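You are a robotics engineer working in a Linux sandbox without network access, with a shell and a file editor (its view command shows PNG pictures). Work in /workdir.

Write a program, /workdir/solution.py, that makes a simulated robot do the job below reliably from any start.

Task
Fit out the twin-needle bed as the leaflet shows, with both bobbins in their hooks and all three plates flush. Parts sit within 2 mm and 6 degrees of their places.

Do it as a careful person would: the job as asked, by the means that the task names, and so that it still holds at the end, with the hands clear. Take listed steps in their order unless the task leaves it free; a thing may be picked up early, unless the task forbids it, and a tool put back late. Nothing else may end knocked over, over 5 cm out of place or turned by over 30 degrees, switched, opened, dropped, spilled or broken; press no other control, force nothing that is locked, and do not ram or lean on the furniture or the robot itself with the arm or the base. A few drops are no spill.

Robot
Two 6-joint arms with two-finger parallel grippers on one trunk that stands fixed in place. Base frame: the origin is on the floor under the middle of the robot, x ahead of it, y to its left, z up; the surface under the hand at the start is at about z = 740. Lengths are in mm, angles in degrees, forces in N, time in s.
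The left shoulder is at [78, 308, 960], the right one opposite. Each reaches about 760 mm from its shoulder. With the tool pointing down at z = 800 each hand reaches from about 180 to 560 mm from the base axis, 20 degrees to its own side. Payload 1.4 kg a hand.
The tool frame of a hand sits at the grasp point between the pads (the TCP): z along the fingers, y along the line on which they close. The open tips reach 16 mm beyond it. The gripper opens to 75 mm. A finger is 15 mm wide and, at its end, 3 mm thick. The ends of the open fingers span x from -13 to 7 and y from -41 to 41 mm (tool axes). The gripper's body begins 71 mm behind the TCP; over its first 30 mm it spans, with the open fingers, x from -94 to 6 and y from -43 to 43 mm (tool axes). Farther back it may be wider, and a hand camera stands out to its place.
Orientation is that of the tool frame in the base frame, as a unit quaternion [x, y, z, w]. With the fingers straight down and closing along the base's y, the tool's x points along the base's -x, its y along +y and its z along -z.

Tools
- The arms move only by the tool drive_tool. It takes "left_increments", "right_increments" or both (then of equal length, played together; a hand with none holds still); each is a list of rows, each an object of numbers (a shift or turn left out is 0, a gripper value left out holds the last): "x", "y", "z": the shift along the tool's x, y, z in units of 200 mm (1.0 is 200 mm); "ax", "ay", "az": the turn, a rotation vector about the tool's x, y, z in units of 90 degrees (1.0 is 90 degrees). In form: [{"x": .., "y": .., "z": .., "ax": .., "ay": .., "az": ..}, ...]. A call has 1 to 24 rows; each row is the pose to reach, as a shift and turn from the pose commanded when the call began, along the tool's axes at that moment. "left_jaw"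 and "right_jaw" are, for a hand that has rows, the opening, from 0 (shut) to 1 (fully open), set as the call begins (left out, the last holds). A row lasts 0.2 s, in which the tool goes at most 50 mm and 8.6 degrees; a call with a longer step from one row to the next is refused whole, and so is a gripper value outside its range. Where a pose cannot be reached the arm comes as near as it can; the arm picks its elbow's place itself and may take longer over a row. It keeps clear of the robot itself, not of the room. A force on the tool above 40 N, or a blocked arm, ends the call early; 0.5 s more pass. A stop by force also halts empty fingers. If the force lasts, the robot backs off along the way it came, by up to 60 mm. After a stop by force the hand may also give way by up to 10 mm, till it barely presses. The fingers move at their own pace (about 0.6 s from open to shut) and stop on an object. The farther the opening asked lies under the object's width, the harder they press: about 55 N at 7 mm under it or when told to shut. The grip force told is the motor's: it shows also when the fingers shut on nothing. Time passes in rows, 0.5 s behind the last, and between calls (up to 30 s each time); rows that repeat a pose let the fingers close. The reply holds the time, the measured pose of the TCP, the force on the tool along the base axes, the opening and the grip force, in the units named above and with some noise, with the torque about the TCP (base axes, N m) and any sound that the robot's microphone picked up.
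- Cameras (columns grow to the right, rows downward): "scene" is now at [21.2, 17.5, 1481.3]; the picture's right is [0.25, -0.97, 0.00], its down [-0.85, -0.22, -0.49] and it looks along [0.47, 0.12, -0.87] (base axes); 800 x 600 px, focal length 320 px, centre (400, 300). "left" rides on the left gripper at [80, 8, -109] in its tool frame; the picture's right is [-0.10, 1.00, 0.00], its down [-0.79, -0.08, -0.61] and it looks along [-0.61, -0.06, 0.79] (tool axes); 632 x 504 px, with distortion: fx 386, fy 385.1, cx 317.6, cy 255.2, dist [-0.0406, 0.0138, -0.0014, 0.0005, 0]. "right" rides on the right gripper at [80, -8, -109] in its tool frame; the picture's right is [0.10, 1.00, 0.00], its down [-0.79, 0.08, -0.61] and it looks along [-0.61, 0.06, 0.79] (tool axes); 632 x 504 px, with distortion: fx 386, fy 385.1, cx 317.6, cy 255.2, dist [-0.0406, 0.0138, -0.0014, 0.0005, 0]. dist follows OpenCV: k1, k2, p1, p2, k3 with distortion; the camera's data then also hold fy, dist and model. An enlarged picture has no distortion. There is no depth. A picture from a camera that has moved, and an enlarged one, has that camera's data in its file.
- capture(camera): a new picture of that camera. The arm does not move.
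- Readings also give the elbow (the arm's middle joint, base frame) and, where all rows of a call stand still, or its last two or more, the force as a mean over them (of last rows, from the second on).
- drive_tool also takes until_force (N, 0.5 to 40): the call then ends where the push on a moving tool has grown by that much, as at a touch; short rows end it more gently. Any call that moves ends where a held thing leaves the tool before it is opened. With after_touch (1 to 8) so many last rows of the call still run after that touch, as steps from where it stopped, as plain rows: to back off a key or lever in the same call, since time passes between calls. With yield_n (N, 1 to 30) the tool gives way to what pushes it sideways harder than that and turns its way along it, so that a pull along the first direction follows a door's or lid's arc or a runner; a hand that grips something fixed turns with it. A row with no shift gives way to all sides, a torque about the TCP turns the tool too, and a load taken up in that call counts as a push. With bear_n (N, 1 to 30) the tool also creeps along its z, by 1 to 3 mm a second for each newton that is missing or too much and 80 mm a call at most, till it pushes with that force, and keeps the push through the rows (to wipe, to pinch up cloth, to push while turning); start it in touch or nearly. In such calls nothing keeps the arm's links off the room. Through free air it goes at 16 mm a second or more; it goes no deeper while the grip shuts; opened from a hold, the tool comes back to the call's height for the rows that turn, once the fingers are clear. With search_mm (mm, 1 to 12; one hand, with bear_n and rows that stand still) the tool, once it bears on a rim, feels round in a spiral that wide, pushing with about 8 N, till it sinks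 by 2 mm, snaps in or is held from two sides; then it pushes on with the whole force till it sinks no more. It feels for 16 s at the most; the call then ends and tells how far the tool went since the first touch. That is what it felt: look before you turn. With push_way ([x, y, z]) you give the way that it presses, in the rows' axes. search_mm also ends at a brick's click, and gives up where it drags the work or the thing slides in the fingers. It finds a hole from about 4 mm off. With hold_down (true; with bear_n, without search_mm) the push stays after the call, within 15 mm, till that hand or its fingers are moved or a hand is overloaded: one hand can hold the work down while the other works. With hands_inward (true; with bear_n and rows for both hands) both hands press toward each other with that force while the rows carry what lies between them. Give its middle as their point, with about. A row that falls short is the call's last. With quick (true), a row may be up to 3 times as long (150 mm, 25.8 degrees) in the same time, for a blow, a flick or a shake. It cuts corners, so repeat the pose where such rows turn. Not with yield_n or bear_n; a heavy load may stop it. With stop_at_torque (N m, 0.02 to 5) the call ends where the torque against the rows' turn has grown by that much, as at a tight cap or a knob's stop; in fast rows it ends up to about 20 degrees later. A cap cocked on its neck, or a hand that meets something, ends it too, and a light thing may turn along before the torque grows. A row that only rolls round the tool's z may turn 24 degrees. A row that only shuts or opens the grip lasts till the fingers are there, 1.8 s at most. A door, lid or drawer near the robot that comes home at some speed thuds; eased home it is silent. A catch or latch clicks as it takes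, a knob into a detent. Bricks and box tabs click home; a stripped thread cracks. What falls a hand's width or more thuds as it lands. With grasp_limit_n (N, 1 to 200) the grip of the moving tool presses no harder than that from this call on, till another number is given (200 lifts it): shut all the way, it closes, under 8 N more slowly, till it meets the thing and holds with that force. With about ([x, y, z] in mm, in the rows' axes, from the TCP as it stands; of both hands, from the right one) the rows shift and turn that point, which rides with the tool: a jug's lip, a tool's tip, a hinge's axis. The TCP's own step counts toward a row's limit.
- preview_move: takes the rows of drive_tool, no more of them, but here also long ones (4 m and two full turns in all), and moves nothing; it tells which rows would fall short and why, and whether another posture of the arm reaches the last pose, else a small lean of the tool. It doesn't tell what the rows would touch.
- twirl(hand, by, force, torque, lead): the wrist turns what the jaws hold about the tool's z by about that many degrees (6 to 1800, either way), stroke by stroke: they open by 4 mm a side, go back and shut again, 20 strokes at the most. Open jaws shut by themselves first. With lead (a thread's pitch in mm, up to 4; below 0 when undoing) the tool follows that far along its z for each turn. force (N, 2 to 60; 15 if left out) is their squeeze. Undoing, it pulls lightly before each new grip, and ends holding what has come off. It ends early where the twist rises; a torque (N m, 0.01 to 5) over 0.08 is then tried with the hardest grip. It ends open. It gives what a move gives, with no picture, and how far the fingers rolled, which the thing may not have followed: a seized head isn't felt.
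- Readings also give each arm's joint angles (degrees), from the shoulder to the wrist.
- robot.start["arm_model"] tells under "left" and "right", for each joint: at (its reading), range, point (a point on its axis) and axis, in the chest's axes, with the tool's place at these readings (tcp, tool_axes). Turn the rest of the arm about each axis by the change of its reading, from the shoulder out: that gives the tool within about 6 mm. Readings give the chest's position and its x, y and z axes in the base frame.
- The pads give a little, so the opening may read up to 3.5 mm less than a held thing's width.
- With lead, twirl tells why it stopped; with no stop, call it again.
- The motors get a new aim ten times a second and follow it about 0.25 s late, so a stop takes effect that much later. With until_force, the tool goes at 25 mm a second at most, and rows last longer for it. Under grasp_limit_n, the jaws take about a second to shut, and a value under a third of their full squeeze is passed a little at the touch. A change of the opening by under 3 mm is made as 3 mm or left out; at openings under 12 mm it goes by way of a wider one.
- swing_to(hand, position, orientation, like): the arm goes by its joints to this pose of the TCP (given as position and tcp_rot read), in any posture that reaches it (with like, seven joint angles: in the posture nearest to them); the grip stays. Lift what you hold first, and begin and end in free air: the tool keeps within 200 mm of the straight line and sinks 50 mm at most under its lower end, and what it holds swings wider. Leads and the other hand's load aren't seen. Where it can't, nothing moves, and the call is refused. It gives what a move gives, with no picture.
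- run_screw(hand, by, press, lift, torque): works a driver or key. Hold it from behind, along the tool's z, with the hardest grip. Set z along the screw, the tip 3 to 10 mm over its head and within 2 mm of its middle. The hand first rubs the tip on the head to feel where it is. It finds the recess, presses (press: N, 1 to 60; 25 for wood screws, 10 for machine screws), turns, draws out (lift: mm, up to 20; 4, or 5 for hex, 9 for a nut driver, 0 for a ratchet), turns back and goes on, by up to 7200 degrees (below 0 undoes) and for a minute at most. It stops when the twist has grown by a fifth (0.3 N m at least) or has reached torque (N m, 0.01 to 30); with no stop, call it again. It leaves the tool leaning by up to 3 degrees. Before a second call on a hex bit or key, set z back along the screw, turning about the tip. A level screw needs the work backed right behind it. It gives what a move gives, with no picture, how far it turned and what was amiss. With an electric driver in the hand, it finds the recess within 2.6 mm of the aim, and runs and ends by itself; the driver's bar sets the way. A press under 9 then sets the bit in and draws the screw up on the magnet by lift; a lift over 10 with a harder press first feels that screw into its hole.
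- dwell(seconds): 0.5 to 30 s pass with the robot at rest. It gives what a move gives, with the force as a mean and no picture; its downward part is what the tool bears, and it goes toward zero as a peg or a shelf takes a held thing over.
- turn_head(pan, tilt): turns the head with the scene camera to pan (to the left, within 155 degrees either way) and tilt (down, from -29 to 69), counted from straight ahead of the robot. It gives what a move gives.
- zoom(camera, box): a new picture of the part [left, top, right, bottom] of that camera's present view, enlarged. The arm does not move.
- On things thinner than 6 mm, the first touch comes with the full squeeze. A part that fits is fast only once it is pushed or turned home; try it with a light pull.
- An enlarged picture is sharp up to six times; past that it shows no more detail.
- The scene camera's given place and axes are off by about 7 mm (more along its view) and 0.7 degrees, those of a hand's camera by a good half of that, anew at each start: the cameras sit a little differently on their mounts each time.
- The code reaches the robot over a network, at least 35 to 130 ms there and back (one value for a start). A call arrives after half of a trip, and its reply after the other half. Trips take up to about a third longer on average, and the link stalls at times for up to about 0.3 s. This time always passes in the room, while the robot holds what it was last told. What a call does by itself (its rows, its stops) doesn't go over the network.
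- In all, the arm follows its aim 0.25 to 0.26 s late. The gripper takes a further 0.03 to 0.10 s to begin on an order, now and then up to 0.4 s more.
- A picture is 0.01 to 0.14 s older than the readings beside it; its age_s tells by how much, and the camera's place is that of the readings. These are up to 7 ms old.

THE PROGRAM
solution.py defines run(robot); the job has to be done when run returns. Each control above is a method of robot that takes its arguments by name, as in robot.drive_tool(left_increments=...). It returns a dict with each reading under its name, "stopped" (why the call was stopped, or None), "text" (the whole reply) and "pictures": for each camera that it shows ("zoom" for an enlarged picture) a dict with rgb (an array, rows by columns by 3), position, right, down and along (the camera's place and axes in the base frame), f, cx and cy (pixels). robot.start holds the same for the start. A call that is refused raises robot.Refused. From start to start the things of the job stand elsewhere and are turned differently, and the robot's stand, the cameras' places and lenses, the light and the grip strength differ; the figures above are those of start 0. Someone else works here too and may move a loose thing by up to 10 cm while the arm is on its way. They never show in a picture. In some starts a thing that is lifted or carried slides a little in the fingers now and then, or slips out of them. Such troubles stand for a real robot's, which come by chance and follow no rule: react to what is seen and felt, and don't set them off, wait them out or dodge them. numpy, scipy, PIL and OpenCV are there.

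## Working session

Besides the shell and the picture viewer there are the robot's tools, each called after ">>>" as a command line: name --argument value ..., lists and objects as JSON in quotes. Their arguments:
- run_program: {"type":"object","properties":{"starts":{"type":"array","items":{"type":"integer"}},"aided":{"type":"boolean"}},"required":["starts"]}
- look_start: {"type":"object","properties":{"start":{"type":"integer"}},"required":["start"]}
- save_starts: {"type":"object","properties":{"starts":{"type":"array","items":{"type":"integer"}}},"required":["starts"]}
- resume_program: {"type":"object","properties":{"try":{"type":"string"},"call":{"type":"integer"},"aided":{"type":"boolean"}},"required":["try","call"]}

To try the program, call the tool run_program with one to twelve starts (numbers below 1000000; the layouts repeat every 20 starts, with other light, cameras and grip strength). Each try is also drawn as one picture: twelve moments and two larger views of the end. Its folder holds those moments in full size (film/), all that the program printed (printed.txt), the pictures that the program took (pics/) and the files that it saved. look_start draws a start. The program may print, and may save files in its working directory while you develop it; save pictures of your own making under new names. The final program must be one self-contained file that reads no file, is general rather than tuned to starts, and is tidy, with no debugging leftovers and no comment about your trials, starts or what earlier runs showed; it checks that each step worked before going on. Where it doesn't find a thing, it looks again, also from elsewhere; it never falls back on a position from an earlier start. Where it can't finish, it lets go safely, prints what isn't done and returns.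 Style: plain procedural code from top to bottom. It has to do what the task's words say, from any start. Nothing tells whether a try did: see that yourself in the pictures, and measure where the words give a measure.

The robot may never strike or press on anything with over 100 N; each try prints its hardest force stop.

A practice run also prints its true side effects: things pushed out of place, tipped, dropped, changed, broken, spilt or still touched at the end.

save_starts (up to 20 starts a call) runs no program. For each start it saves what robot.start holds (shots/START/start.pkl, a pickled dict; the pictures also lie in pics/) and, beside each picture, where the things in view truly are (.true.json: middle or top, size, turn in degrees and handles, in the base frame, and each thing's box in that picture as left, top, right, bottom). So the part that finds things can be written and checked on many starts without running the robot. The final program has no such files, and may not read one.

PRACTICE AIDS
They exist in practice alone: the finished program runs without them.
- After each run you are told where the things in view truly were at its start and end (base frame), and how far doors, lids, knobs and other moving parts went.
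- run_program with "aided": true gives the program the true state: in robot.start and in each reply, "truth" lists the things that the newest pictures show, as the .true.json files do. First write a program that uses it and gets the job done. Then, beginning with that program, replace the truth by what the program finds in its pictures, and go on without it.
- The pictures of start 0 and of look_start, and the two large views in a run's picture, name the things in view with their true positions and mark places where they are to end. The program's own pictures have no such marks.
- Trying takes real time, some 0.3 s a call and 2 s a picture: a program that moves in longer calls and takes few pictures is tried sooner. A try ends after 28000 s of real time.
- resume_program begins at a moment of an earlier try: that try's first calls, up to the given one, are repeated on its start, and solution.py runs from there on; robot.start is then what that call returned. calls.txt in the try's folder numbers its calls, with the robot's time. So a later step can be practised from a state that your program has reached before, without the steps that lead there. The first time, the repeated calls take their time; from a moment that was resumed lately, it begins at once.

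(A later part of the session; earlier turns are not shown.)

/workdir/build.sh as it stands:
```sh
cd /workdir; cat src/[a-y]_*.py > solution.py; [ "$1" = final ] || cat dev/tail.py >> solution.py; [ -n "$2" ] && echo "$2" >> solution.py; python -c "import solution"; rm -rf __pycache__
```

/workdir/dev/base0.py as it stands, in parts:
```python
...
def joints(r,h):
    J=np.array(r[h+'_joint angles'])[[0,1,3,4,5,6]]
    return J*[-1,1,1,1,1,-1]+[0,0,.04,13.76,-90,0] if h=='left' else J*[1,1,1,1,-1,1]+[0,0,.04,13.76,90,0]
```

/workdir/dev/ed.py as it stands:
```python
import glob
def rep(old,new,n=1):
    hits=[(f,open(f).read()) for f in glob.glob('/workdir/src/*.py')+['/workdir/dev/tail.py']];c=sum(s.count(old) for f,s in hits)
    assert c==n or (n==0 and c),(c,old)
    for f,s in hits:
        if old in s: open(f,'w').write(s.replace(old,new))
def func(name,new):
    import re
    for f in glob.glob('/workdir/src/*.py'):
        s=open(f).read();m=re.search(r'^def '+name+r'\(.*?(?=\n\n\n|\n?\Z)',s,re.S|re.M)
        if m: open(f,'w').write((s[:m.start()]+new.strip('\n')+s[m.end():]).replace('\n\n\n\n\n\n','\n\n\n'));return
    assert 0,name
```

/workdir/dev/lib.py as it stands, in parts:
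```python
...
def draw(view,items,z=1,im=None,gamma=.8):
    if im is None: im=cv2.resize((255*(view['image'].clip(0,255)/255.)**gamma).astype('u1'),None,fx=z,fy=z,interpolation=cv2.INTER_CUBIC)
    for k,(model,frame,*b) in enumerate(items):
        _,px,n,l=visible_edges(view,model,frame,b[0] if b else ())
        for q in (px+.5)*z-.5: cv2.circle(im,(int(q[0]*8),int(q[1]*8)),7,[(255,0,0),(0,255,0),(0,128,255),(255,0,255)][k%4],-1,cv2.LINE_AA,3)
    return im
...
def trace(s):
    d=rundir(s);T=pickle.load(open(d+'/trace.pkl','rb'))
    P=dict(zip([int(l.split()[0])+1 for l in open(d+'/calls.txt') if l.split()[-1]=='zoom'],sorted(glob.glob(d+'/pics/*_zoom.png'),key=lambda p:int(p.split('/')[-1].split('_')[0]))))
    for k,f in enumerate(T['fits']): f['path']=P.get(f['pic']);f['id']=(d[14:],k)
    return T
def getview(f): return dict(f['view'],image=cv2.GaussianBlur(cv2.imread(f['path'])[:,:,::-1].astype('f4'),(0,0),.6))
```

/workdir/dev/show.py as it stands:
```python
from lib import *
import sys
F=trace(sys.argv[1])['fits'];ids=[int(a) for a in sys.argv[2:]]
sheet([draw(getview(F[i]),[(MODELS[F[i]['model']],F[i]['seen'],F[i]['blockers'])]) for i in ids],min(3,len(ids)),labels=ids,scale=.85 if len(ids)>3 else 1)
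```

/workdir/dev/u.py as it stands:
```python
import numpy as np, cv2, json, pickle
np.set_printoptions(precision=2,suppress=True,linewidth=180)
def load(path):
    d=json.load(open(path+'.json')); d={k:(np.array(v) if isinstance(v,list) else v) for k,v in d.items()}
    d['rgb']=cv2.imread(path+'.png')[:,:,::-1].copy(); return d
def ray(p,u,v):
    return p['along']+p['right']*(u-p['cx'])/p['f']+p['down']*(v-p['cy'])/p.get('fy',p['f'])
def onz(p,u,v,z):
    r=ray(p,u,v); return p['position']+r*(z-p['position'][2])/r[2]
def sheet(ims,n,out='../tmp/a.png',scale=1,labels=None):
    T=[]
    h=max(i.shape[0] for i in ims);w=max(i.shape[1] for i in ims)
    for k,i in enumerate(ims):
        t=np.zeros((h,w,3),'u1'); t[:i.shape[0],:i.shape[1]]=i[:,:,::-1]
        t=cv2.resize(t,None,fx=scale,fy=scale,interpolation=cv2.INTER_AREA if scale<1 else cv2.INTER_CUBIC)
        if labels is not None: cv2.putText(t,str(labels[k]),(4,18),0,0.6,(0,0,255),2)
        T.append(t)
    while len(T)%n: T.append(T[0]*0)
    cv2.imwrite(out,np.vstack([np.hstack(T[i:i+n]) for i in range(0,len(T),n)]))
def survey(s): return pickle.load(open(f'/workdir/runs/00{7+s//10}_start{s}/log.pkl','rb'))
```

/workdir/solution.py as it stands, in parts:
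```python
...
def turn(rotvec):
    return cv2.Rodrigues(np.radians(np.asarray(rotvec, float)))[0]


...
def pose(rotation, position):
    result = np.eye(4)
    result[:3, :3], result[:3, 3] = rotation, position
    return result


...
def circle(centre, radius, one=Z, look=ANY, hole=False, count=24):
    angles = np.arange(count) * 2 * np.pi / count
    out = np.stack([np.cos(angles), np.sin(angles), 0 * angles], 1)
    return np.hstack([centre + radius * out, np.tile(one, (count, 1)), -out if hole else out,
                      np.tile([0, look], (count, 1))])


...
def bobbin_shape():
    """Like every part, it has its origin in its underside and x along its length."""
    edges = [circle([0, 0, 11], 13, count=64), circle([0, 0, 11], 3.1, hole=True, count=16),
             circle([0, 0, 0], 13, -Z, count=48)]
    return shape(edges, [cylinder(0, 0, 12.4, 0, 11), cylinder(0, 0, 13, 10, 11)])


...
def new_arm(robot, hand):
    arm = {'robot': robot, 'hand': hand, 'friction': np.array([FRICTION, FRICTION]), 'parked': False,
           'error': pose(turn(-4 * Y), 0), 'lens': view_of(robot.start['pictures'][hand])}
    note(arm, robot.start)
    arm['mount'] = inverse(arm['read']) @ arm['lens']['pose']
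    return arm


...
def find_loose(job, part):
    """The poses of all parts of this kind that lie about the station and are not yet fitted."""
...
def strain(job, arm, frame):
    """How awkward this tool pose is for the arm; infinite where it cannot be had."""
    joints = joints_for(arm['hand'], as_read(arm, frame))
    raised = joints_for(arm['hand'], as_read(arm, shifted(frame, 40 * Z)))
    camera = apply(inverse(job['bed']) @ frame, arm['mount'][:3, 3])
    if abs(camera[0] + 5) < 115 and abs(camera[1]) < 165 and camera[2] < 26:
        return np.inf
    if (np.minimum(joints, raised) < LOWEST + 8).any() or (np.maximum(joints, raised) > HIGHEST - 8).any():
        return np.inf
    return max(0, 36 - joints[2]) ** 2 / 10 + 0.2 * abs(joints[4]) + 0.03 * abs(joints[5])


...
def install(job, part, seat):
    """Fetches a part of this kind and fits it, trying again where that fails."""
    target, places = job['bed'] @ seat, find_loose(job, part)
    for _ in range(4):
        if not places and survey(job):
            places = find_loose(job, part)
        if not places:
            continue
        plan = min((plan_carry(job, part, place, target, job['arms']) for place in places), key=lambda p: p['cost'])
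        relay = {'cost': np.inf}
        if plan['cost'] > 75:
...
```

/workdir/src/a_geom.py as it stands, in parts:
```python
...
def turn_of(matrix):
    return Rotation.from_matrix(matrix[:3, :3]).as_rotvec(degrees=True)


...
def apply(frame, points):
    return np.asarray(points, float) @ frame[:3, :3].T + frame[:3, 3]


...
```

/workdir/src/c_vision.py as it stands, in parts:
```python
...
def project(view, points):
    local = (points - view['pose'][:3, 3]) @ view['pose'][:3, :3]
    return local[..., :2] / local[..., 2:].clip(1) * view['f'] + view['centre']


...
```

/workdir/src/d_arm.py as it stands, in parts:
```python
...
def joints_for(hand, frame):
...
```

View /workdir/tmp/a.png

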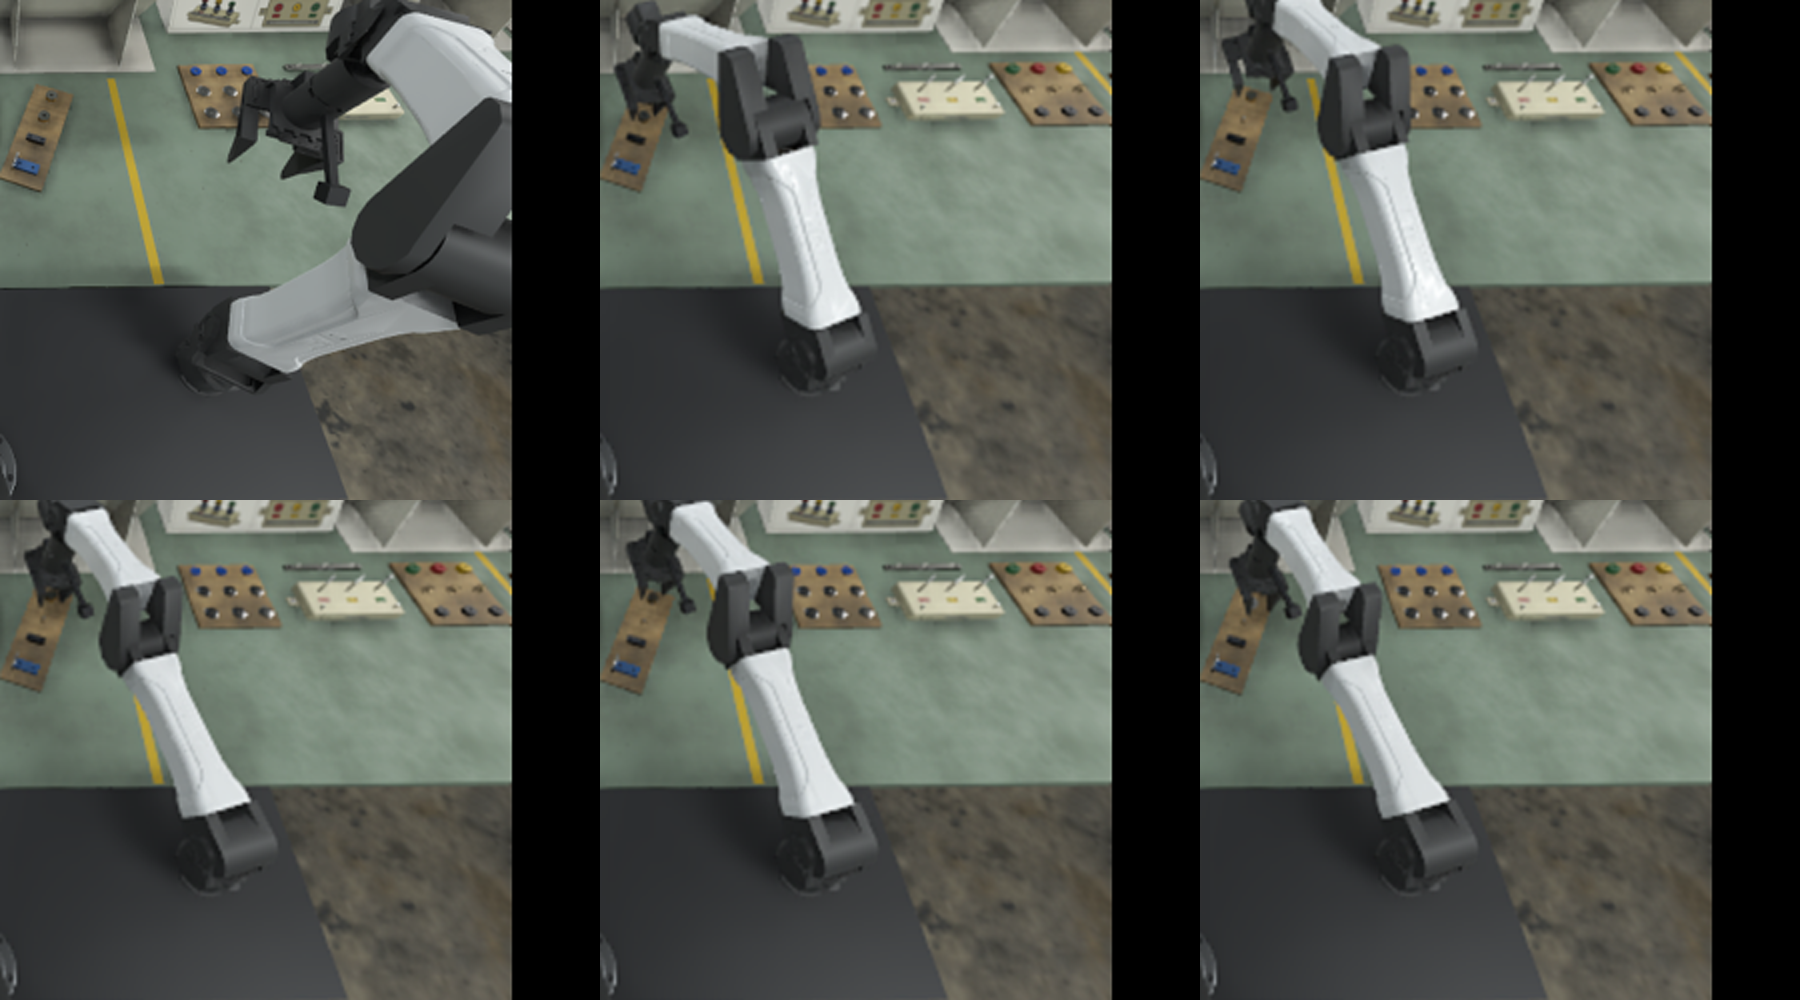

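```bash
cd /workdir/dev && python - <<'E'
from lib import *
T=trace(4)
for h,j,r,t,w in T['anchors']: print(h,j,joints_for(h,r),r[:3,3],t[:3,3],turn_of(t[:3,:3]@r[:3,:3].T))
E
grep -A12 "611.65" ../runs/011_start4/trace.txt | sed 's/  */ /g'
```

```text
right [18.1  64.   31.94 74.66 -0.7   3.3 ] [18.04 63.97 32.04 74.67 -0.71  3.34] [ 538.7 -143.6  805.2] [ 545.13 -142.69  806.66] [0.14 3.89 0.02]
right [18.4  54.9  52.84 54.86 -2.2   3.3 ] [18.42 54.97 52.66 54.97 -2.18  3.32] [ 541.7 -143.6  792.7] [ 548.03 -142.74  794.15] [0.23 3.71 0.02]
right [18.9  56.1  53.14 53.16 -2.    3.4 ] [18.87 56.09 53.19 53.06 -2.09  3.42] [ 542.  -138.9  781.7] [ 548.21 -138.1   783.14] [0.37 3.41 0.03]
right [18.9  56.1  53.04 53.46 -2.    3.4 ] [18.87 56.13 53.09 53.47 -2.02  3.45] [ 540.7 -139.1  781.6] [ 547.79 -138.    783.13] [-0.42  5.71 -0.01]
right [14.5  63.5  32.94 64.16 -2.2   2.4 ] [14.45 63.44 32.94 64.15 -2.21  2.42] [ 589.3 -168.3  808.9] [ 594.81 -167.55  810.  ] [0.45 3.89 0.01]
right [13.7  71.9  17.44 71.66 -1.8   2.  ] [13.72 72.27 16.82 71.98 -1.82  2.01] [ 604.9 -170.8  802.9] [ 609.97 -170.18  803.96] [0.66 3.29 0.02]
right [14.5  67.5  25.54 70.16 -2.1   2.4 ] [14.53 67.67 25.24 70.43 -2.14  2.38] [ 586.6 -168.1  804.7] [ 593.7  -167.13  806.28] [ 0.19  5.78 -0.  ]
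right [13.8  65.9  31.94 62.96 -2.    1.5 ] [13.87 65.73 32.21 62.81 -2.04  1.53] [ 593.3 -173.2  792.4] [ 599.26 -172.44  793.81] [0.64 3.75 0.02]
right [14.5  70.8  24.34 67.26 -2.5   2.  ] [14.5  70.69 24.56 67.11 -2.6   2.13] [ 595.1 -167.7  782. ] [ 600.97 -166.99  783.39] [0.73 3.52 0.03]
right [14.   82.2   3.54 80.96 -2.2   1.5 ] [13.99 82.04  3.95 80.76 -2.29  1.59] [ 590.4 -173.4  770.3] [ 596.26 -172.76  771.71] [1.13 3.45 0.04]
right [13.1  83.1   2.04 81.66 -2.3   0.5 ] [13.09 82.68  2.96 81.13 -2.41  0.57] [ 592.8 -182.8  769. ] [ 598.63 -182.17  770.35] [1.24 3.25 0.04]
 47 65 travel right [ 611.65 -171.14 786.1 ] off [-12.28 -4.14 -15.34 -0.62 3.06 -0.42] w 46.9
 48 67 pulse [ 0. 0. -2.5 -0.54 0.38 -0.32] [-0.2 -2.1 4.2 -2.1 0.1 -0.5]
 49 68 pulse [ 0. 0. -2.5 -0.71 0.65 0.2 ] [ 0. -0.6 1. -1.1 0.7 0.1]
 50 70 pulse [ 0. 0. -2.24 -0.43 0. 0.13] [ 0. -0.4 0.7 -0.4 0. 0.1]
 51 71 pulse [ 0. 0. -2.12 -0.52 0.18 -0.1 ] [-0.1 -0.2 0.3 -0.6 0.3 -0.1]
 52 73 pulse [ 0. 0. -2.06 -0.11 0.1 0. ] [ 0. 0. -1.2 -0.1 0.1 0. ]
 53 74 pulse [ 0. 0. -0.89 0. 0. -0.12] [ 0. -0.3 1.8 -0.4 0. 0. ]
 54 76 pulse [ 0. 0. -1.97 -0.11 0. -0.09] [ 0. 0. -2. -0.2 -0.1 0. ]
 55 76 #9 loc bobbin pic 56 sup 0.29 [ 4.89 -4.93 0.31 0.27 -2.69 0. ]
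 55 76 picked None
 56 78 jaws 46 47.0
 57 81 travel right [ 612.07 -172.48 805.56] off [-28.1 -7.8 -24.8 -1.62 6.67 0.16] w 47.0
 58 86 travel right [ 310. -430. 960.] off [ 1.07 -0.98 6.26 -0.41 -1.19 -0.52] w 47.0
```

```bash
cd /workdir/dev && python - <<'E'
from ed import *
rep("'error': pose(turn(-4 * Y), 0)","'error': pose(turn(2.5 * Y), 0)")
rep("return max(0, 36 - joints[2]) ** 2 / 10 + 0.2","return max(0, 58 - joints[2]) ** 2 / 16 + 0.2")
rep("""             circle([0, 0, 0], 13, -Z, count=48)]""","""             circle([0, 0, 10], 13, -Z, count=32), circle([0, 0, 0], 13, -Z, count=48)]""")
rep("target, places = job['bed'] @ seat, find_loose(job, part)","target, places = job['bed'] @ seat, []")
E
cd .. && sh build.sh dev "STEPS = STEPS[2:]" && tail -2 solution.py
```

```text
    pickle.dump({k: _T[k] for k in ('fits', 'moves', 'anchors')}, open('trace.pkl', 'wb'))
STEPS = STEPS[2:]
```

>>> run_program --starts '[0,5]'

```text
start 0: the program ran to its end; ended at 418 s after 382 calls; force stops 0; side effects: none; picture: runs/012_start0/film.png
truly, at the start (base frame, mm): topstitch bobbin middle [446.0, -135.0, 762.0], turned -98.0 degrees; hook cover middle [406.0, 342.0, 765.0], turned 3.0 degrees; topstitch bobbin middle [506.0, -142.0, 762.0], turned -98.0 degrees; hook cover middle [506.0, 347.0, 765.0], turned 3.0 degrees; twin feed dog middle [387.0, -127.0, 762.0], turned -8.0 degrees; brass throat plate middle [316.0, 338.0, 759.0], turned 3.0 degrees; edge guide middle [322.0, -117.0, 758.0], turned -98.0 degrees; plate board middle [416.0, 343.0, 748.0], turned -87.0 degrees; bobbin board middle [411.0, -130.0, 750.0], turned -98.0 degrees
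truly, at the end (base frame, mm): topstitch bobbin middle [446.0, -135.0, 762.0], turned -98.0 degrees; hook cover middle [406.0, 342.0, 765.0], turned 3.0 degrees; topstitch bobbin middle [506.0, -142.0, 762.0], turned -98.0 degrees; hook cover middle [506.0, 347.0, 765.0], turned 3.0 degrees; twin feed dog middle [557.0, 83.0, 777.0], turned 96.0 degrees; brass throat plate middle [316.0, 338.0, 759.0], turned 3.0 degrees; edge guide middle [322.0, -117.0, 758.0], turned -98.0 degrees; plate board middle [416.0, 343.0, 748.0], turned -87.0 degrees; tension disc middle [550.0, -515.0, 759.0], turned -90.0 degrees; tension disc middle [610.0, -515.0, 759.0], turned -90.0 degrees; bobbin board middle [411.0, -130.0, 750.0], turned -98.0 degrees; disc board middle [610.0, -575.0, 750.0], turned -90.0 degrees; felt washer middle [670.0, -515.0, 759.0], turned -90.0 degrees
truly, parts that move: blue kit box lid flap turns from 90 (shut) to 0 (open) degrees: 0 at the start, 0 to 0 on the way, 0 at the end
Not fitted: feed dog, throat plate, hook cover, hook cover, edge guide

start 5: the program ran to its end; ended at 412 s after 359 calls; force stops 0; side effects: none; picture: runs/012_start5/film.png
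truly, at the start (base frame, mm): topstitch bobbin middle [503.0, -125.0, 762.0], turned -60.0 degrees; hook cover middle [459.0, 327.0, 765.0], turned -7.0 degrees; topstitch bobbin middle [555.0, -95.0, 762.0], turned -60.0 degrees; hook cover middle [558.0, 315.0, 765.0], turned -7.0 degrees; twin feed dog middle [451.0, -154.0, 762.0], turned 30.0 degrees; brass throat plate middle [370.0, 338.0, 759.0], turned -7.0 degrees; edge guide middle [394.0, -186.0, 758.0], turned -60.0 degrees; bobbin board middle [472.0, -142.0, 750.0], turned -60.0 degrees; plate board middle [469.0, 326.0, 748.0], turned -97.0 degrees; tension disc middle [550.0, -515.0, 759.0], turned -90.0 degrees
truly, at the end (base frame, mm): topstitch bobbin middle [503.0, -125.0, 762.0], turned -60.0 degrees; hook cover middle [459.0, 327.0, 765.0], turned -7.0 degrees; topstitch bobbin middle [555.0, -95.0, 762.0], turned -60.0 degrees; hook cover middle [558.0, 315.0, 765.0], turned -7.0 degrees; twin feed dog middle [547.0, 94.0, 777.0], turned 5.0 degrees; brass throat plate middle [370.0, 338.0, 759.0], turned -7.0 degrees; edge guide middle [394.0, -186.0, 758.0], turned -60.0 degrees; plate board middle [469.0, 326.0, 748.0], turned -97.0 degrees; tension disc middle [550.0, -515.0, 759.0], turned -90.0 degrees; tension disc middle [610.0, -515.0, 759.0], turned -90.0 degrees; bobbin board middle [472.0, -142.0, 750.0], turned -60.0 degrees; disc board middle [610.0, -575.0, 750.0], turned -90.0 degrees; felt washer middle [670.0, -515.0, 759.0], turned -90.0 degrees
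truly, parts that move: blue kit box lid flap turns from 90 (shut) to 0 (open) degrees: 0 at the start, 0 to 0 on the way, 0 at the end
Not fitted: feed dog, throat plate, hook cover, hook cover, edge guide
```

```bash
cd /workdir && cat > tr.sh <<'E'
d=$(ls -d /workdir/runs/*_start$1 | tail -1); grep -E "${2:-INSTALL|PICK|picked None|inserted|inspect|sink|wiggle|!!|wall|Error}" $d/trace.txt | sed 's/  */ /g; s/\[ /[/g; s/ \]/]/g; s/; the commanded pose.*//' | cut -c1-170
E
sh tr.sh 0; sh tr.sh 5; sh tr.sh 5 "#|watch|sink|wiggle|miss|jaws" | head -60
```

```text
 14 9 INSTALL feed dog
 21 9 PICK feed dog left cost 33 lean 22 w 14 [381.44 -124.23 759.64] -98 [545.67 112.17 790.] 0
 62 69 sink 10.6 -> [-0.3 0.3 -1.2 0. 0.11 0.]
 66 74 wiggle [-1.1 0.9 -2.] -> [0.3 -0.8 0.4 0.16 0.11 -0.2]
 70 79 wiggle [-2.2 1.2 -3.5] -> [-0.7 -0.1 -0.1 0.16 0.13 -0.2]
 73 82 sink -5 -> [1.2 -0.5 4. -0.12 -0.35 -0.03]
 100 110 sink 10.7 -> [-0.2 0.7 -1.3 0.12 0.13 0.03]
 104 115 wiggle [-1.1 -0.8 -2.] -> [-0.8 -2. 0.1 0.01 0.23 -0.11]
 108 120 wiggle [-1.7 1.7 -3.5] -> [0.2 1.1 0.4 0.28 -0. -0.17]
 111 123 sink -5 -> [1.3 -0.3 3. -0.11 -0.22 -0.03]
 124 137 sink 11.5 -> [0. 0.9 -2.1 0.01 0.23 0.]
 128 142 wiggle [-1.4 0.2 -2.] -> [-1.1 -1.4 0.3 0.12 -0. -0.09]
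 132 147 wiggle [-2.4 -0. -3.5] -> [-2. 0.2 -6.3 0.39 0.69 -0.14]
 134 147 inserted True
 138 152 inspect [-1.41 0.27 1.45 0.25 0.22 -0.19]
 138 152 PICK feed dog left cost 33 lean 26 w 14 [544.26 112.44 791.45] 0 [545.67 112.17 790.] 0
 180 201 sink 10.9 -> [-0.4 -0.2 -1.7 0.08 0.22 0.14]
 184 206 wiggle [-0.7 1.2 -2.] -> [0.4 0.6 0.2 0.21 0. -0.3]
 188 212 wiggle [-1.7 1.8 -3.5] -> [-0.8 -0.6 0.1 0.3 -0. -0.27]
 191 214 sink -5 -> [2. -0.6 6.7 -0.4 -0.69 0.12]
 199 221 sink 11.0 -> [-0.4 0.4 -1.8 0.2 0.22 0.17]
 203 226 wiggle [-0.8 1.2 -2.] -> [0. 0.2 0.1 0.06 -0.11 -0.22]
 207 232 wiggle [-1.7 1.8 -3.5] -> [0.1 0.5 0.2 0.37 0.24 -0.02]
 210 234 sink -5 -> [0.9 -0.5 3.2 -0.23 -0.36 -0.06]
 226 250 sink 10.8 -> [-0.4 -0.1 -1.9 0.11 0.22 0.03]
 230 255 wiggle [-1.3 0.4 -2.] -> [0. -1. 0.7 0.14 0.25 -0.08]
 234 260 wiggle [-2.3 0.8 -3.5] -> [0. 0.3 -0.1 0.17 0.23 -0.19]
 237 262 sink -5 -> [1.6 -0.5 6.5 -0.29 -0.7 0.15]
 250 276 sink 11.2 -> [-0.2 0.9 -1.9 0.09 0.34 0.15]
 254 282 wiggle [-0.8 1.2 -2.] -> [-0.2 -1.2 0.5 0.19 0. -0.3]
 258 287 wiggle [-1.9 1.6 -3.5] -> [-0.1 0.5 0. 0.28 0.25 -0.16]
 261 289 sink -5 -> [1.3 -0.7 3.4 -0.15 -0.47 0.07]
 352 393 sink 10.8 -> [-0.5 0.4 -1.9 0. 0.13 0.]
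 356 398 wiggle [-0.6 1.3 -2.] -> [0.4 0.3 0.3 0.28 0.11 -0.16]
 360 403 wiggle [2. 1.4 -3.5] -> [6.7 0.3 -0.3 0.11 -1.53 -0.01]
 363 405 sink -5 -> [1.7 -1. 7.2 -0.46 -0.8 -0.14]
 363 405 inserted False
 367 410 inspect None
 382 415 wall 428 cpu 23
 14 9 INSTALL feed dog
 21 9 PICK feed dog left cost 50 lean 34 w 14 [439.58 -168.76 754.77] -61 [538.06 96.09 790.] 0
 86 105 sink 11.5 -> [-0.6 0.3 -2.6 0.14 0.11 -0.07]
 90 110 wiggle [-0.7 -1.2 -2.] -> [0.2 -3. 0.2 -0.11 0.14 -0.39]
 94 116 wiggle [-1.8 1.7 -3.5] -> [-0.1 0.5 0.3 0.39 0.1 -0.12]
 97 118 sink -5 -> [1.7 -1.2 6.9 -0.35 -0.71 -0.11]
 133 156 sink 10.9 -> [0.5 1.7 -2.1 0.08 0.22 0.15]
 137 162 wiggle [-1.4 -0.2 -2.] -> [-0.7 -1.6 0.8 0.04 -0.01 -0.11]
 141 167 wiggle [-2.4 0.1 -3.5] -> [-1.6 -0.8 -0.2 0.48 0.71 -0.32]
 144 170 sink -5 -> [1.8 -0.1 6.3 -0.16 -0.72 0.06]
 157 185 sink 11.2 -> [-0.5 1.3 -2.5 0.08 0.33 0.16]
 161 190 wiggle [-0.6 1.2 -2.] -> [-0.4 -1.6 0.3 0.32 0.03 -0.27]
 165 196 wiggle [-2.3 0.8 -3.5] -> [-0.2 -0.1 0.4 0.32 0.22 -0.26]
 168 198 sink -5 -> [-1.4 0.7 0.4 -0. 0. 0.]
 259 307 sink 10.8 -> [-0.8 0. -2.1 0.12 0.25 0.04]
 263 313 wiggle [-1.4 0.2 -2.] -> [0.1 -0.8 0.5 0.1 0.11 -0.33]
 267 318 wiggle [-2.4 0. -3.5] -> [-0.1 -0.7 0.5 0.32 0.14 -0.27]
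 270 321 sink -5 -> [1.5 -0.8 6.1 -0.27 -0.61 0.03]
 323 383 sink 10.7 -> [-0.5 -0.6 -2.3 0.04 0.22 -0.1]
 327 388 wiggle [0. 1.4 -2.] -> [0. 0.6 0.6 0.41 -0.25 -0.25]
 331 394 wiggle [-1.8 -1.7 -3.5] -> [-8. -10.4 -7.6 -0.39 1.96 -1.6]
 333 394 inserted True
 337 399 inspect None
 359 404 wall 390 cpu 23
 6 9 #0 loc fingers pic 7 sup 0.76 [2.86 0.11 1.26 0.4 0.15 -0.2]
 7 9 #1 loc fingers pic 8 sup 0.91 [-0.06 -4.08 1.61 -0.29 -0.52 0.15]
 24 24 #2 loc feed dog pic 25 sup 0.71 [4.19 4.55 11.35 -1.58 2. 3.67]
 26 26 #3 loc feed dog pic 27 sup 0.61 [-0.09 1.64 1.06 0.49 0.41 0.13]
 26 26 miss 19.5 [1.95 -4.13 -19.48 0.41 0.65 -0.03]
 36 40 #4 loc feed dog pic 37 sup 0.55 [-0.77 0.96 0.71 0.48 0.2 -0.37]
 36 40 miss 2.0 [-1.46 1.14 2. 0.35 0.32 -0.48]
 43 49 #5 loc feed dog pic 44 sup 0.52 [0.55 1.7 0.22 0.1 0.37 0.16]
 43 49 miss 1.6 [-0.34 2.43 0.92 0.56 0.41 0.13]
 52 61 #6 loc feed dog pic 53 sup 0.51 [-0.46 -2.62 -0.41 -0.19 -0.58 0.21]
 52 61 miss 2.1 [0.66 -3.09 0.07 -0.74 -0.14 0.02]
 58 68 #7 loc feed dog pic 59 sup 0.57 [0.76 1.87 -0.11 0.16 -0.03 -0.08]
 59 70 jaws 0 13.2
 60 70 #8 loc feed dog pic 61 sup 0.58 [0.21 0.21 -0.89 0.23 -0.87 0.07]
 63 77 #9 loc feed dog pic 64 sup 0.57 [-0.48 0.09 0.2 -0.09 0.28 -0.03]
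 64 77 #10 loc bed pic 65 sup 0.79 [10.85 8.54 3.28 -0.15 -0.84 3.49]
 64 77 #11 loc bed pic 65 sup 0.80 [-0.01 -0. -0. 0.01 0.01 0.]
 64 77 watch [-10.28 -9.34 37.21 -0.13 1.23 -4.51]
 66 81 #12 loc feed dog pic 67 sup 0.53 [-0.03 -0.07 0.04 -0.32 -0. -0.27]
 67 81 #13 fit bed pic 68 sup 0.81 [0.55 1.26 0.16 -0.09 -0.11 0.03]
 67 81 watch [-0.89 -1.48 14.34 -0.22 0.59 -0.58]
 67 81 miss 6.5 [2.91 0.59 -4.34 0.22 -0.59 0.58]
 76 93 #14 loc feed dog pic 77 sup 0.59 [-0.43 0. 0.25 -0.29 -0.05 -0.2]
 77 93 #15 fit bed pic 78 sup 0.84 [-0.21 -0.96 -0.31 -0.02 -0.01 -0.08]
 77 93 watch [1.06 0.6 11.75 -0.05 0.06 0.13]
 77 93 miss 2.6 [0.25 -1.18 -1.75 0.05 -0.06 -0.13]
 84 102 #16 loc feed dog pic 85 sup 0.57 [-0.18 -0. 0.07 0.06 0.05 -0.03]
 85 102 #17 fit bed pic 86 sup 0.84 [-0.32 -0.68 -0.03 0.03 0.07 0.06]
 85 102 watch [0.98 -0.06 10.54 -0.13 0.14 0.01]
 85 102 miss 0.8 [-0.01 -0.38 -0.54 0.13 -0.14 -0.01]
 86 105 sink 11.5 -> [-0.6 0.3 -2.6 0.14 0.11 -0.07]
 87 105 #18 loc feed dog pic 88 sup 0.55 [-0.31 0.02 0.14 0.14 0.14 -0.02]
 88 105 #19 fit bed pic 89 sup 0.81 [-0.09 0.11 -0.59 0.05 -0.07 -0.08]
 88 105 watch [0.11 0.2 8.67 0.1 0.46 -0.01]
 90 110 wiggle [-0.7 -1.2 -2.] -> [0.2 -3. 0.2 -0.11 0.14 -0.39]
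 91 110 #20 loc feed dog pic 92 sup 0.48 [1.8 -0.09 -0.72 0.21 -0.26 0.33]
 92 110 #21 fit bed pic 93 sup 0.81 [-0.38 -0.67 0.18 -0.06 0.1 -0.13]
 92 110 watch [2.45 -2.28 7.95 0.26 0.24 0.07]
 94 116 wiggle [-1.8 1.7 -3.5] -> [-0.1 0.5 0.3 0.39 0.1 -0.12]
 95 116 #22 loc feed dog pic 96 sup 0.50 [0.06 -0.02 -0.03 -0.18 -0.13 -0.03]
 96 116 #23 fit bed pic 97 sup 0.83 [0.15 0.3 0.26 0.05 -0.11 0.06]
 96 116 watch [2.22 -1.98 7.95 0.43 0.32 -0.14]
 97 118 sink -5 -> [1.7 -1.2 6.9 -0.35 -0.71 -0.11]
 98 118 #24 loc feed dog pic 99 sup 0.54 [-1.28 0.04 0.49 -0.43 0.21 -0.28]
 99 118 #25 fit bed pic 100 sup 0.78 [0.08 -0.5 0.45 -0.05 -0.07 -0.1]
 99 118 watch [2.83 -2.77 14.95 -0.31 -0.11 -0.44]
 99 118 miss 4.0 [-0.66 1.79 -4.95 0.31 0.11 0.44]
 105 126 #26 loc feed dog pic 106 sup 0.52 [0.76 0.01 -0.3 0.54 -0.08 0.23]
 106 126 #27 fit bed pic 107 sup 0.84 [0.64 1.77 -0.07 0.05 0.16 0.27]
 106 126 watch [0.81 -2.26 9.55 0.33 0.62 -0.05]
 106 126 miss 4.3 [-0.13 1.96 0.45 -0.33 -0.62 0.05]
 111 132 #28 loc feed dog pic 112 sup 0.58 [-0.89 0.03 0.35 -0.31 0.12 -0.24]
 112 132 #29 fit bed pic 113 sup 0.85 [-0.46 -0.86 -0.11 -0.06 -0.15 -0.13]
 112 132 watch [0.41 0.57 11.04 0.66 0.51 0.23]
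 112 132 miss 2.4 [0.69 -1.06 -1.04 -0.66 -0.51 -0.23]
 118 140 #30 loc feed dog pic 119 sup 0.56 [-0.29 0.05 0.14 0.32 0.14 0.02]
 119 140 #31 fit bed pic 120 sup 0.83 [-0.07 -0.75 0.17 0.01 0.04 -0.05]
 119 140 watch [0.59 0.81 9.51 1.14 0.6 0.12]
 119 140 miss 2.5 [0.08 -1.11 0.49 -1.14 -0.6 -0.12]
 128 151 #32 loc feed dog pic 129 sup 0.59 [-0.03 -0.02 0. -0.22 -0.03 0.02]
```

```bash
cd /workdir/dev && sh ../tr.sh 0 "feed dog pic" | awk '{printf "%s:%s ", $1,$3}' | cut -c1-900; python show.py 0 2 4 7 
```

```text
24:#2 26:#3 32:#4 34:#5 38:#6 41:#9 51:#11 57:#13 60:#15 63:#17 67:#19 71:#21 74:#23 84:#25 94:#27 98:#29 101:#31 105:#33 109:#35 112:#37 122:#39 125:#41 129:#43 133:#45 138:#48 140:#49 142:#50 150:#51 152:#52 155:#53 158:#56 165:#58 174:#60 178:#62 181:#64 185:#66 189:#68 192:#70 197:#72 200:#74 204:#76 208:#78 211:#80 221:#82 224:#84 227:#86 231:#88 235:#90 238:#92 248:#94 251:#96 255:#98 259:#100 262:#102 272:#104 282:#106 292:#108 302:#110 312:#112 322:#114 332:#116 342:#118 353:#120 357:#122 361:#124 367:#127 
```

View /workdir/tmp/a.png

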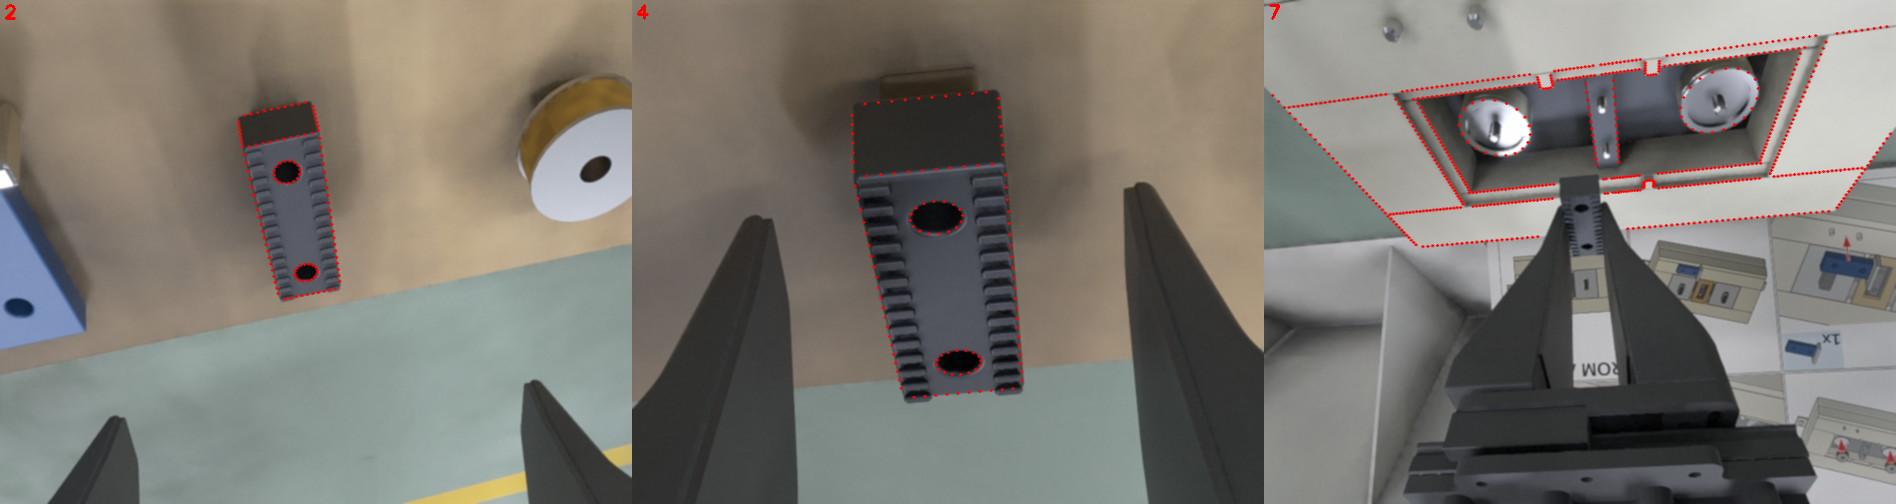

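```bash
cd /workdir/dev && python show.py 0 15 17 45 48 16 51
```

```text
(no output)
```

View /workdir/tmp/a.png

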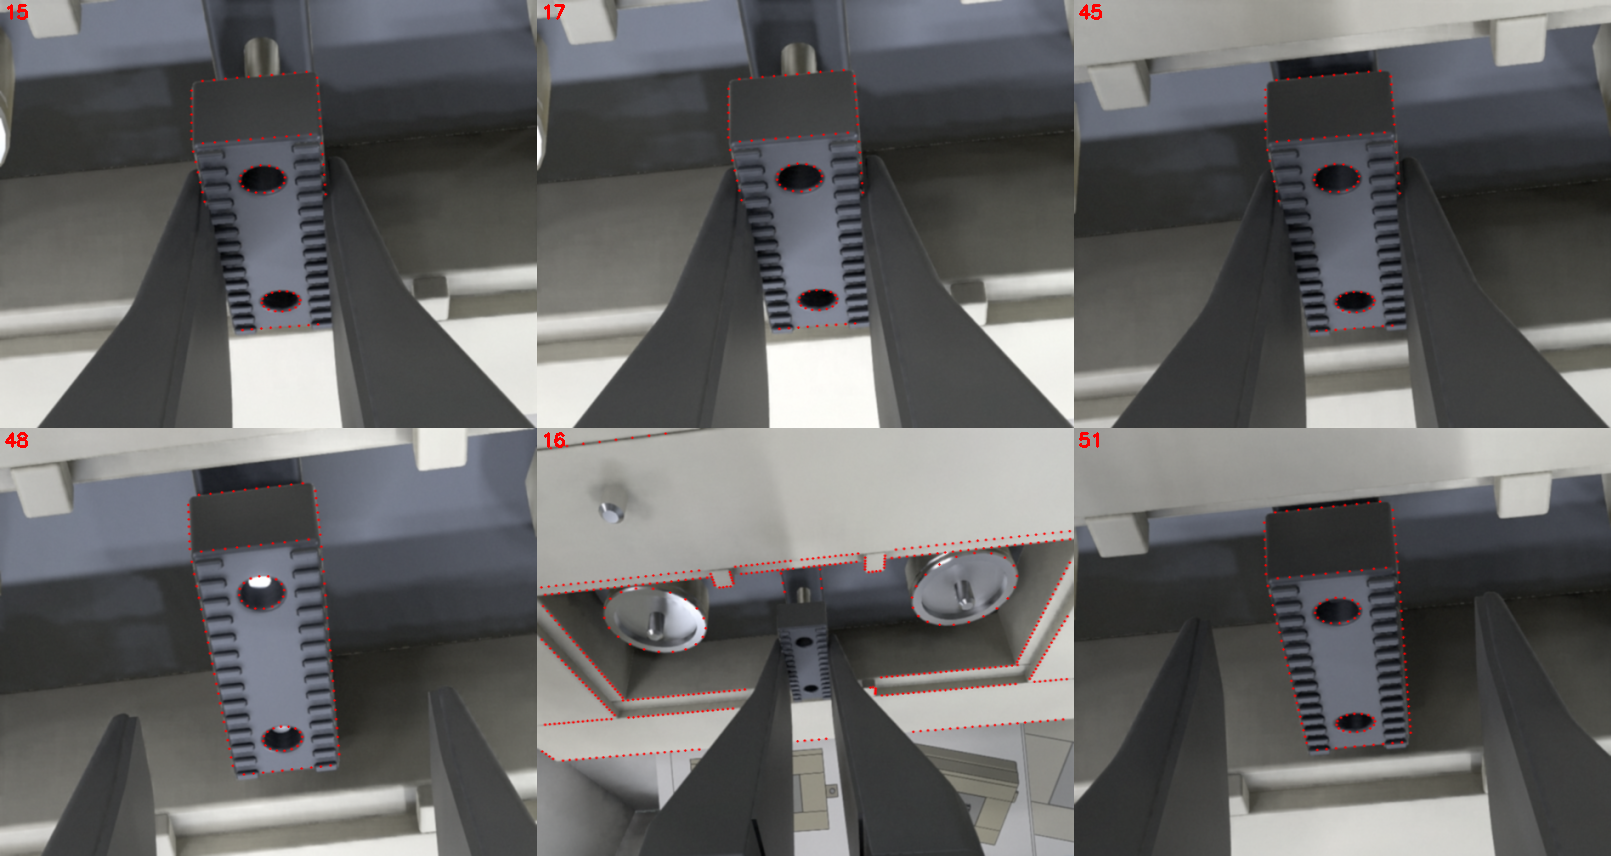

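```bash
cd /workdir/dev && python - <<'E'
from lib import *
T=trace(5)
A=[a for a in T['anchors'] if a[4]=='see_bed']
p=None
for h,j,r,t,w in A[1:40]:
    jr=joints_for(h,r);e=joints_for(h,t)-jr
    if p is None: p=(jr,e)
    print(jr-p[0],e-p[1])
E
```

```text
[0. 0. 0. 0. 0. 0.] [0. 0. 0. 0. 0. 0.]
[-0.11  0.57 -0.09 -0.57  1.04 -0.51] [ 0.12 -0.08  0.08 -0.02 -0.03  0.04]
[-0.21  0.8  -0.21 -0.6   0.95 -0.65] [ 0.21 -0.14  0.22 -0.2  -0.1   0.18]
[-0.23  1.01  0.01 -0.9   0.99 -0.55] [ 0.22 -0.13  0.03  0.04 -0.13  0.07]
[-0.45  1.29 -0.58 -0.53  0.76 -0.48] [ 0.26 -0.11  0.07 -0.06  0.01  0.04]
[-0.49  1.36 -0.87 -0.1   0.98 -0.25] [ 0.26 -0.04 -0.01  0.01 -0.1   0.04]
[-0.54  0.6  -0.9  -0.12  0.97 -0.2 ] [ 0.31 -0.   -0.03  0.09 -0.09  0.02]
[-0.32  1.19 -1.12  0.51  0.78 -0.51] [ 0.09 -0.09  0.2  -0.23 -0.05  0.05]
[-0.42  0.95 -0.86  0.45  1.64 -0.6 ] [ 0.2   0.02 -0.06  0.07 -0.07  0.04]
[-0.5   1.26 -1.03  0.36  1.72 -0.42] [ 0.27 -0.05  0.13 -0.11 -0.07  0.06]
[-0.5   1.22 -0.93  0.1   1.64 -0.66] [ 0.27 -0.03  0.02 -0.01 -0.    0.06]
[-0.53  1.21 -0.9   0.08  1.55 -0.36] [ 0.31 -0.02 -0.01  0.01 -0.1   0.09]
[-0.32  1.52 -1.03  0.12  1.49 -0.32] [ 0.09 -0.19  0.15 -0.09 -0.03  0.05]
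[-0.54  1.45 -1.11  0.3   1.57 -0.39] [ 0.27 -0.   -0.03  0.   -0.04  0.1 ]
[-0.7   1.76 -1.95  1.62  1.56 -0.17] [ 0.34 -0.03 -0.06  0.07 -0.07  0.07]
[-0.7   1.06 -1.95  1.61  1.76 -0.14] [ 0.33  0.03 -0.1   0.13 -0.26  0.06]
[-0.59  1.65 -1.98  1.22  1.78 -0.53] [ 0.23 -0.01 -0.01  0.08 -0.07 -0.02]
[-0.46  1.91 -1.97  1.29  1.71 -0.58] [ 0.09 -0.08 -0.03  0.    0.01  0.01]
[-0.72  2.04 -2.31  1.63  1.95 -0.43] [ 0.33 -0.08  0.03 -0.05 -0.14  0.12]
[-0.78  2.17 -2.75  2.2   2.   -0.15] [ 0.34  0.01 -0.07  0.05 -0.12  0.04]
[-0.77  1.81 -2.19  2.01  2.   -0.14] [ 0.33  0.11 -0.23  0.26 -0.13  0.03]
[-0.62  1.76 -2.3   1.49  1.62 -0.49] [ 0.19  0.02 -0.1   0.06 -0.14  0.07]
[-0.59  1.82 -2.42  2.14  2.07 -0.41] [ 0.16 -0.04  0.   -0.02 -0.15  0.08]
[-0.48  1.98 -2.3   1.78  1.61 -0.18] [ 0.04  0.02 -0.11  0.06 -0.14 -0.05]
[-0.7   2.03 -2.44  1.54  2.7  -0.4 ] [ 0.26 -0.02  0.02  0.01 -0.12  0.07]
[-0.66  1.95 -2.31  1.6   1.76 -0.53] [ 0.22  0.03 -0.11  0.1  -0.1   0.03]
[-0.6   1.96 -2.33  1.56  2.21 -0.69] [ 0.16  0.02 -0.12  0.07 -0.12  0.08]
[-0.51  1.82 -2.47  1.99  1.97 -0.69] [ 0.06 -0.06  0.04 -0.   -0.2   0.03]
[-0.63  1.9  -2.3   1.45  2.53 -0.25] [ 0.19  0.04 -0.12  0.15 -0.07  0.02]
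[-0.61  2.19 -2.48  1.89  2.21 -0.51] [ 0.16 -0.15  0.07 -0.14 -0.16  0.06]
[-0.67  2.29 -2.82  2.2   2.11 -0.25] [ 0.2  -0.04 -0.07  0.1  -0.03  0.01]
[-0.8   2.44 -3.3   2.73  2.23 -0.01] [ 0.29  0.02 -0.07  0.07 -0.09 -0.  ]
[-0.83  1.79 -3.37  2.81  2.31 -0.06] [ 0.33  0.01 -0.09  0.1  -0.19  0.07]
[-0.67  2.35 -3.43  3.35  1.63 -0.46] [ 0.16 -0.04  0.03 -0.04 -0.16  0.07]
[-0.72  2.38 -3.25  2.42  2.37 -0.81] [ 0.21  0.02 -0.14  0.19 -0.22  0.11]
[-0.75  2.45 -3.47  2.68  2.63 -0.54] [ 0.24 -0.04  0.07 -0.05 -0.1   0.03]
[-0.71  2.3  -3.16  2.55  2.13 -0.29] [ 0.2   0.08 -0.22  0.24 -0.1  -0.03]
[-0.69  2.31 -3.36  2.93  2.22 -0.5 ] [ 0.18  0.03 -0.03  0.   -0.17  0.01]
[-0.74  2.62 -3.42  2.89  2.14 -0.49] [ 0.23 -0.13  0.    0.05 -0.07 -0.03]
```

```bash
cd /workdir/dev && python - <<'E'
from lib import *
F=trace(0)['fits']
ims=[]
for i in (4,48):
    v=getview(F[i]);im=draw(v,[],z=2,gamma=.6);c=(project(v,apply(F[i]['seen'],5*Z))*2).astype(int)
    ims.append(im[max(0,c[1]-400):c[1]+360,c[0]-300:c[0]+300])
sheet(ims,2)
E
```

```text
(no output)
```

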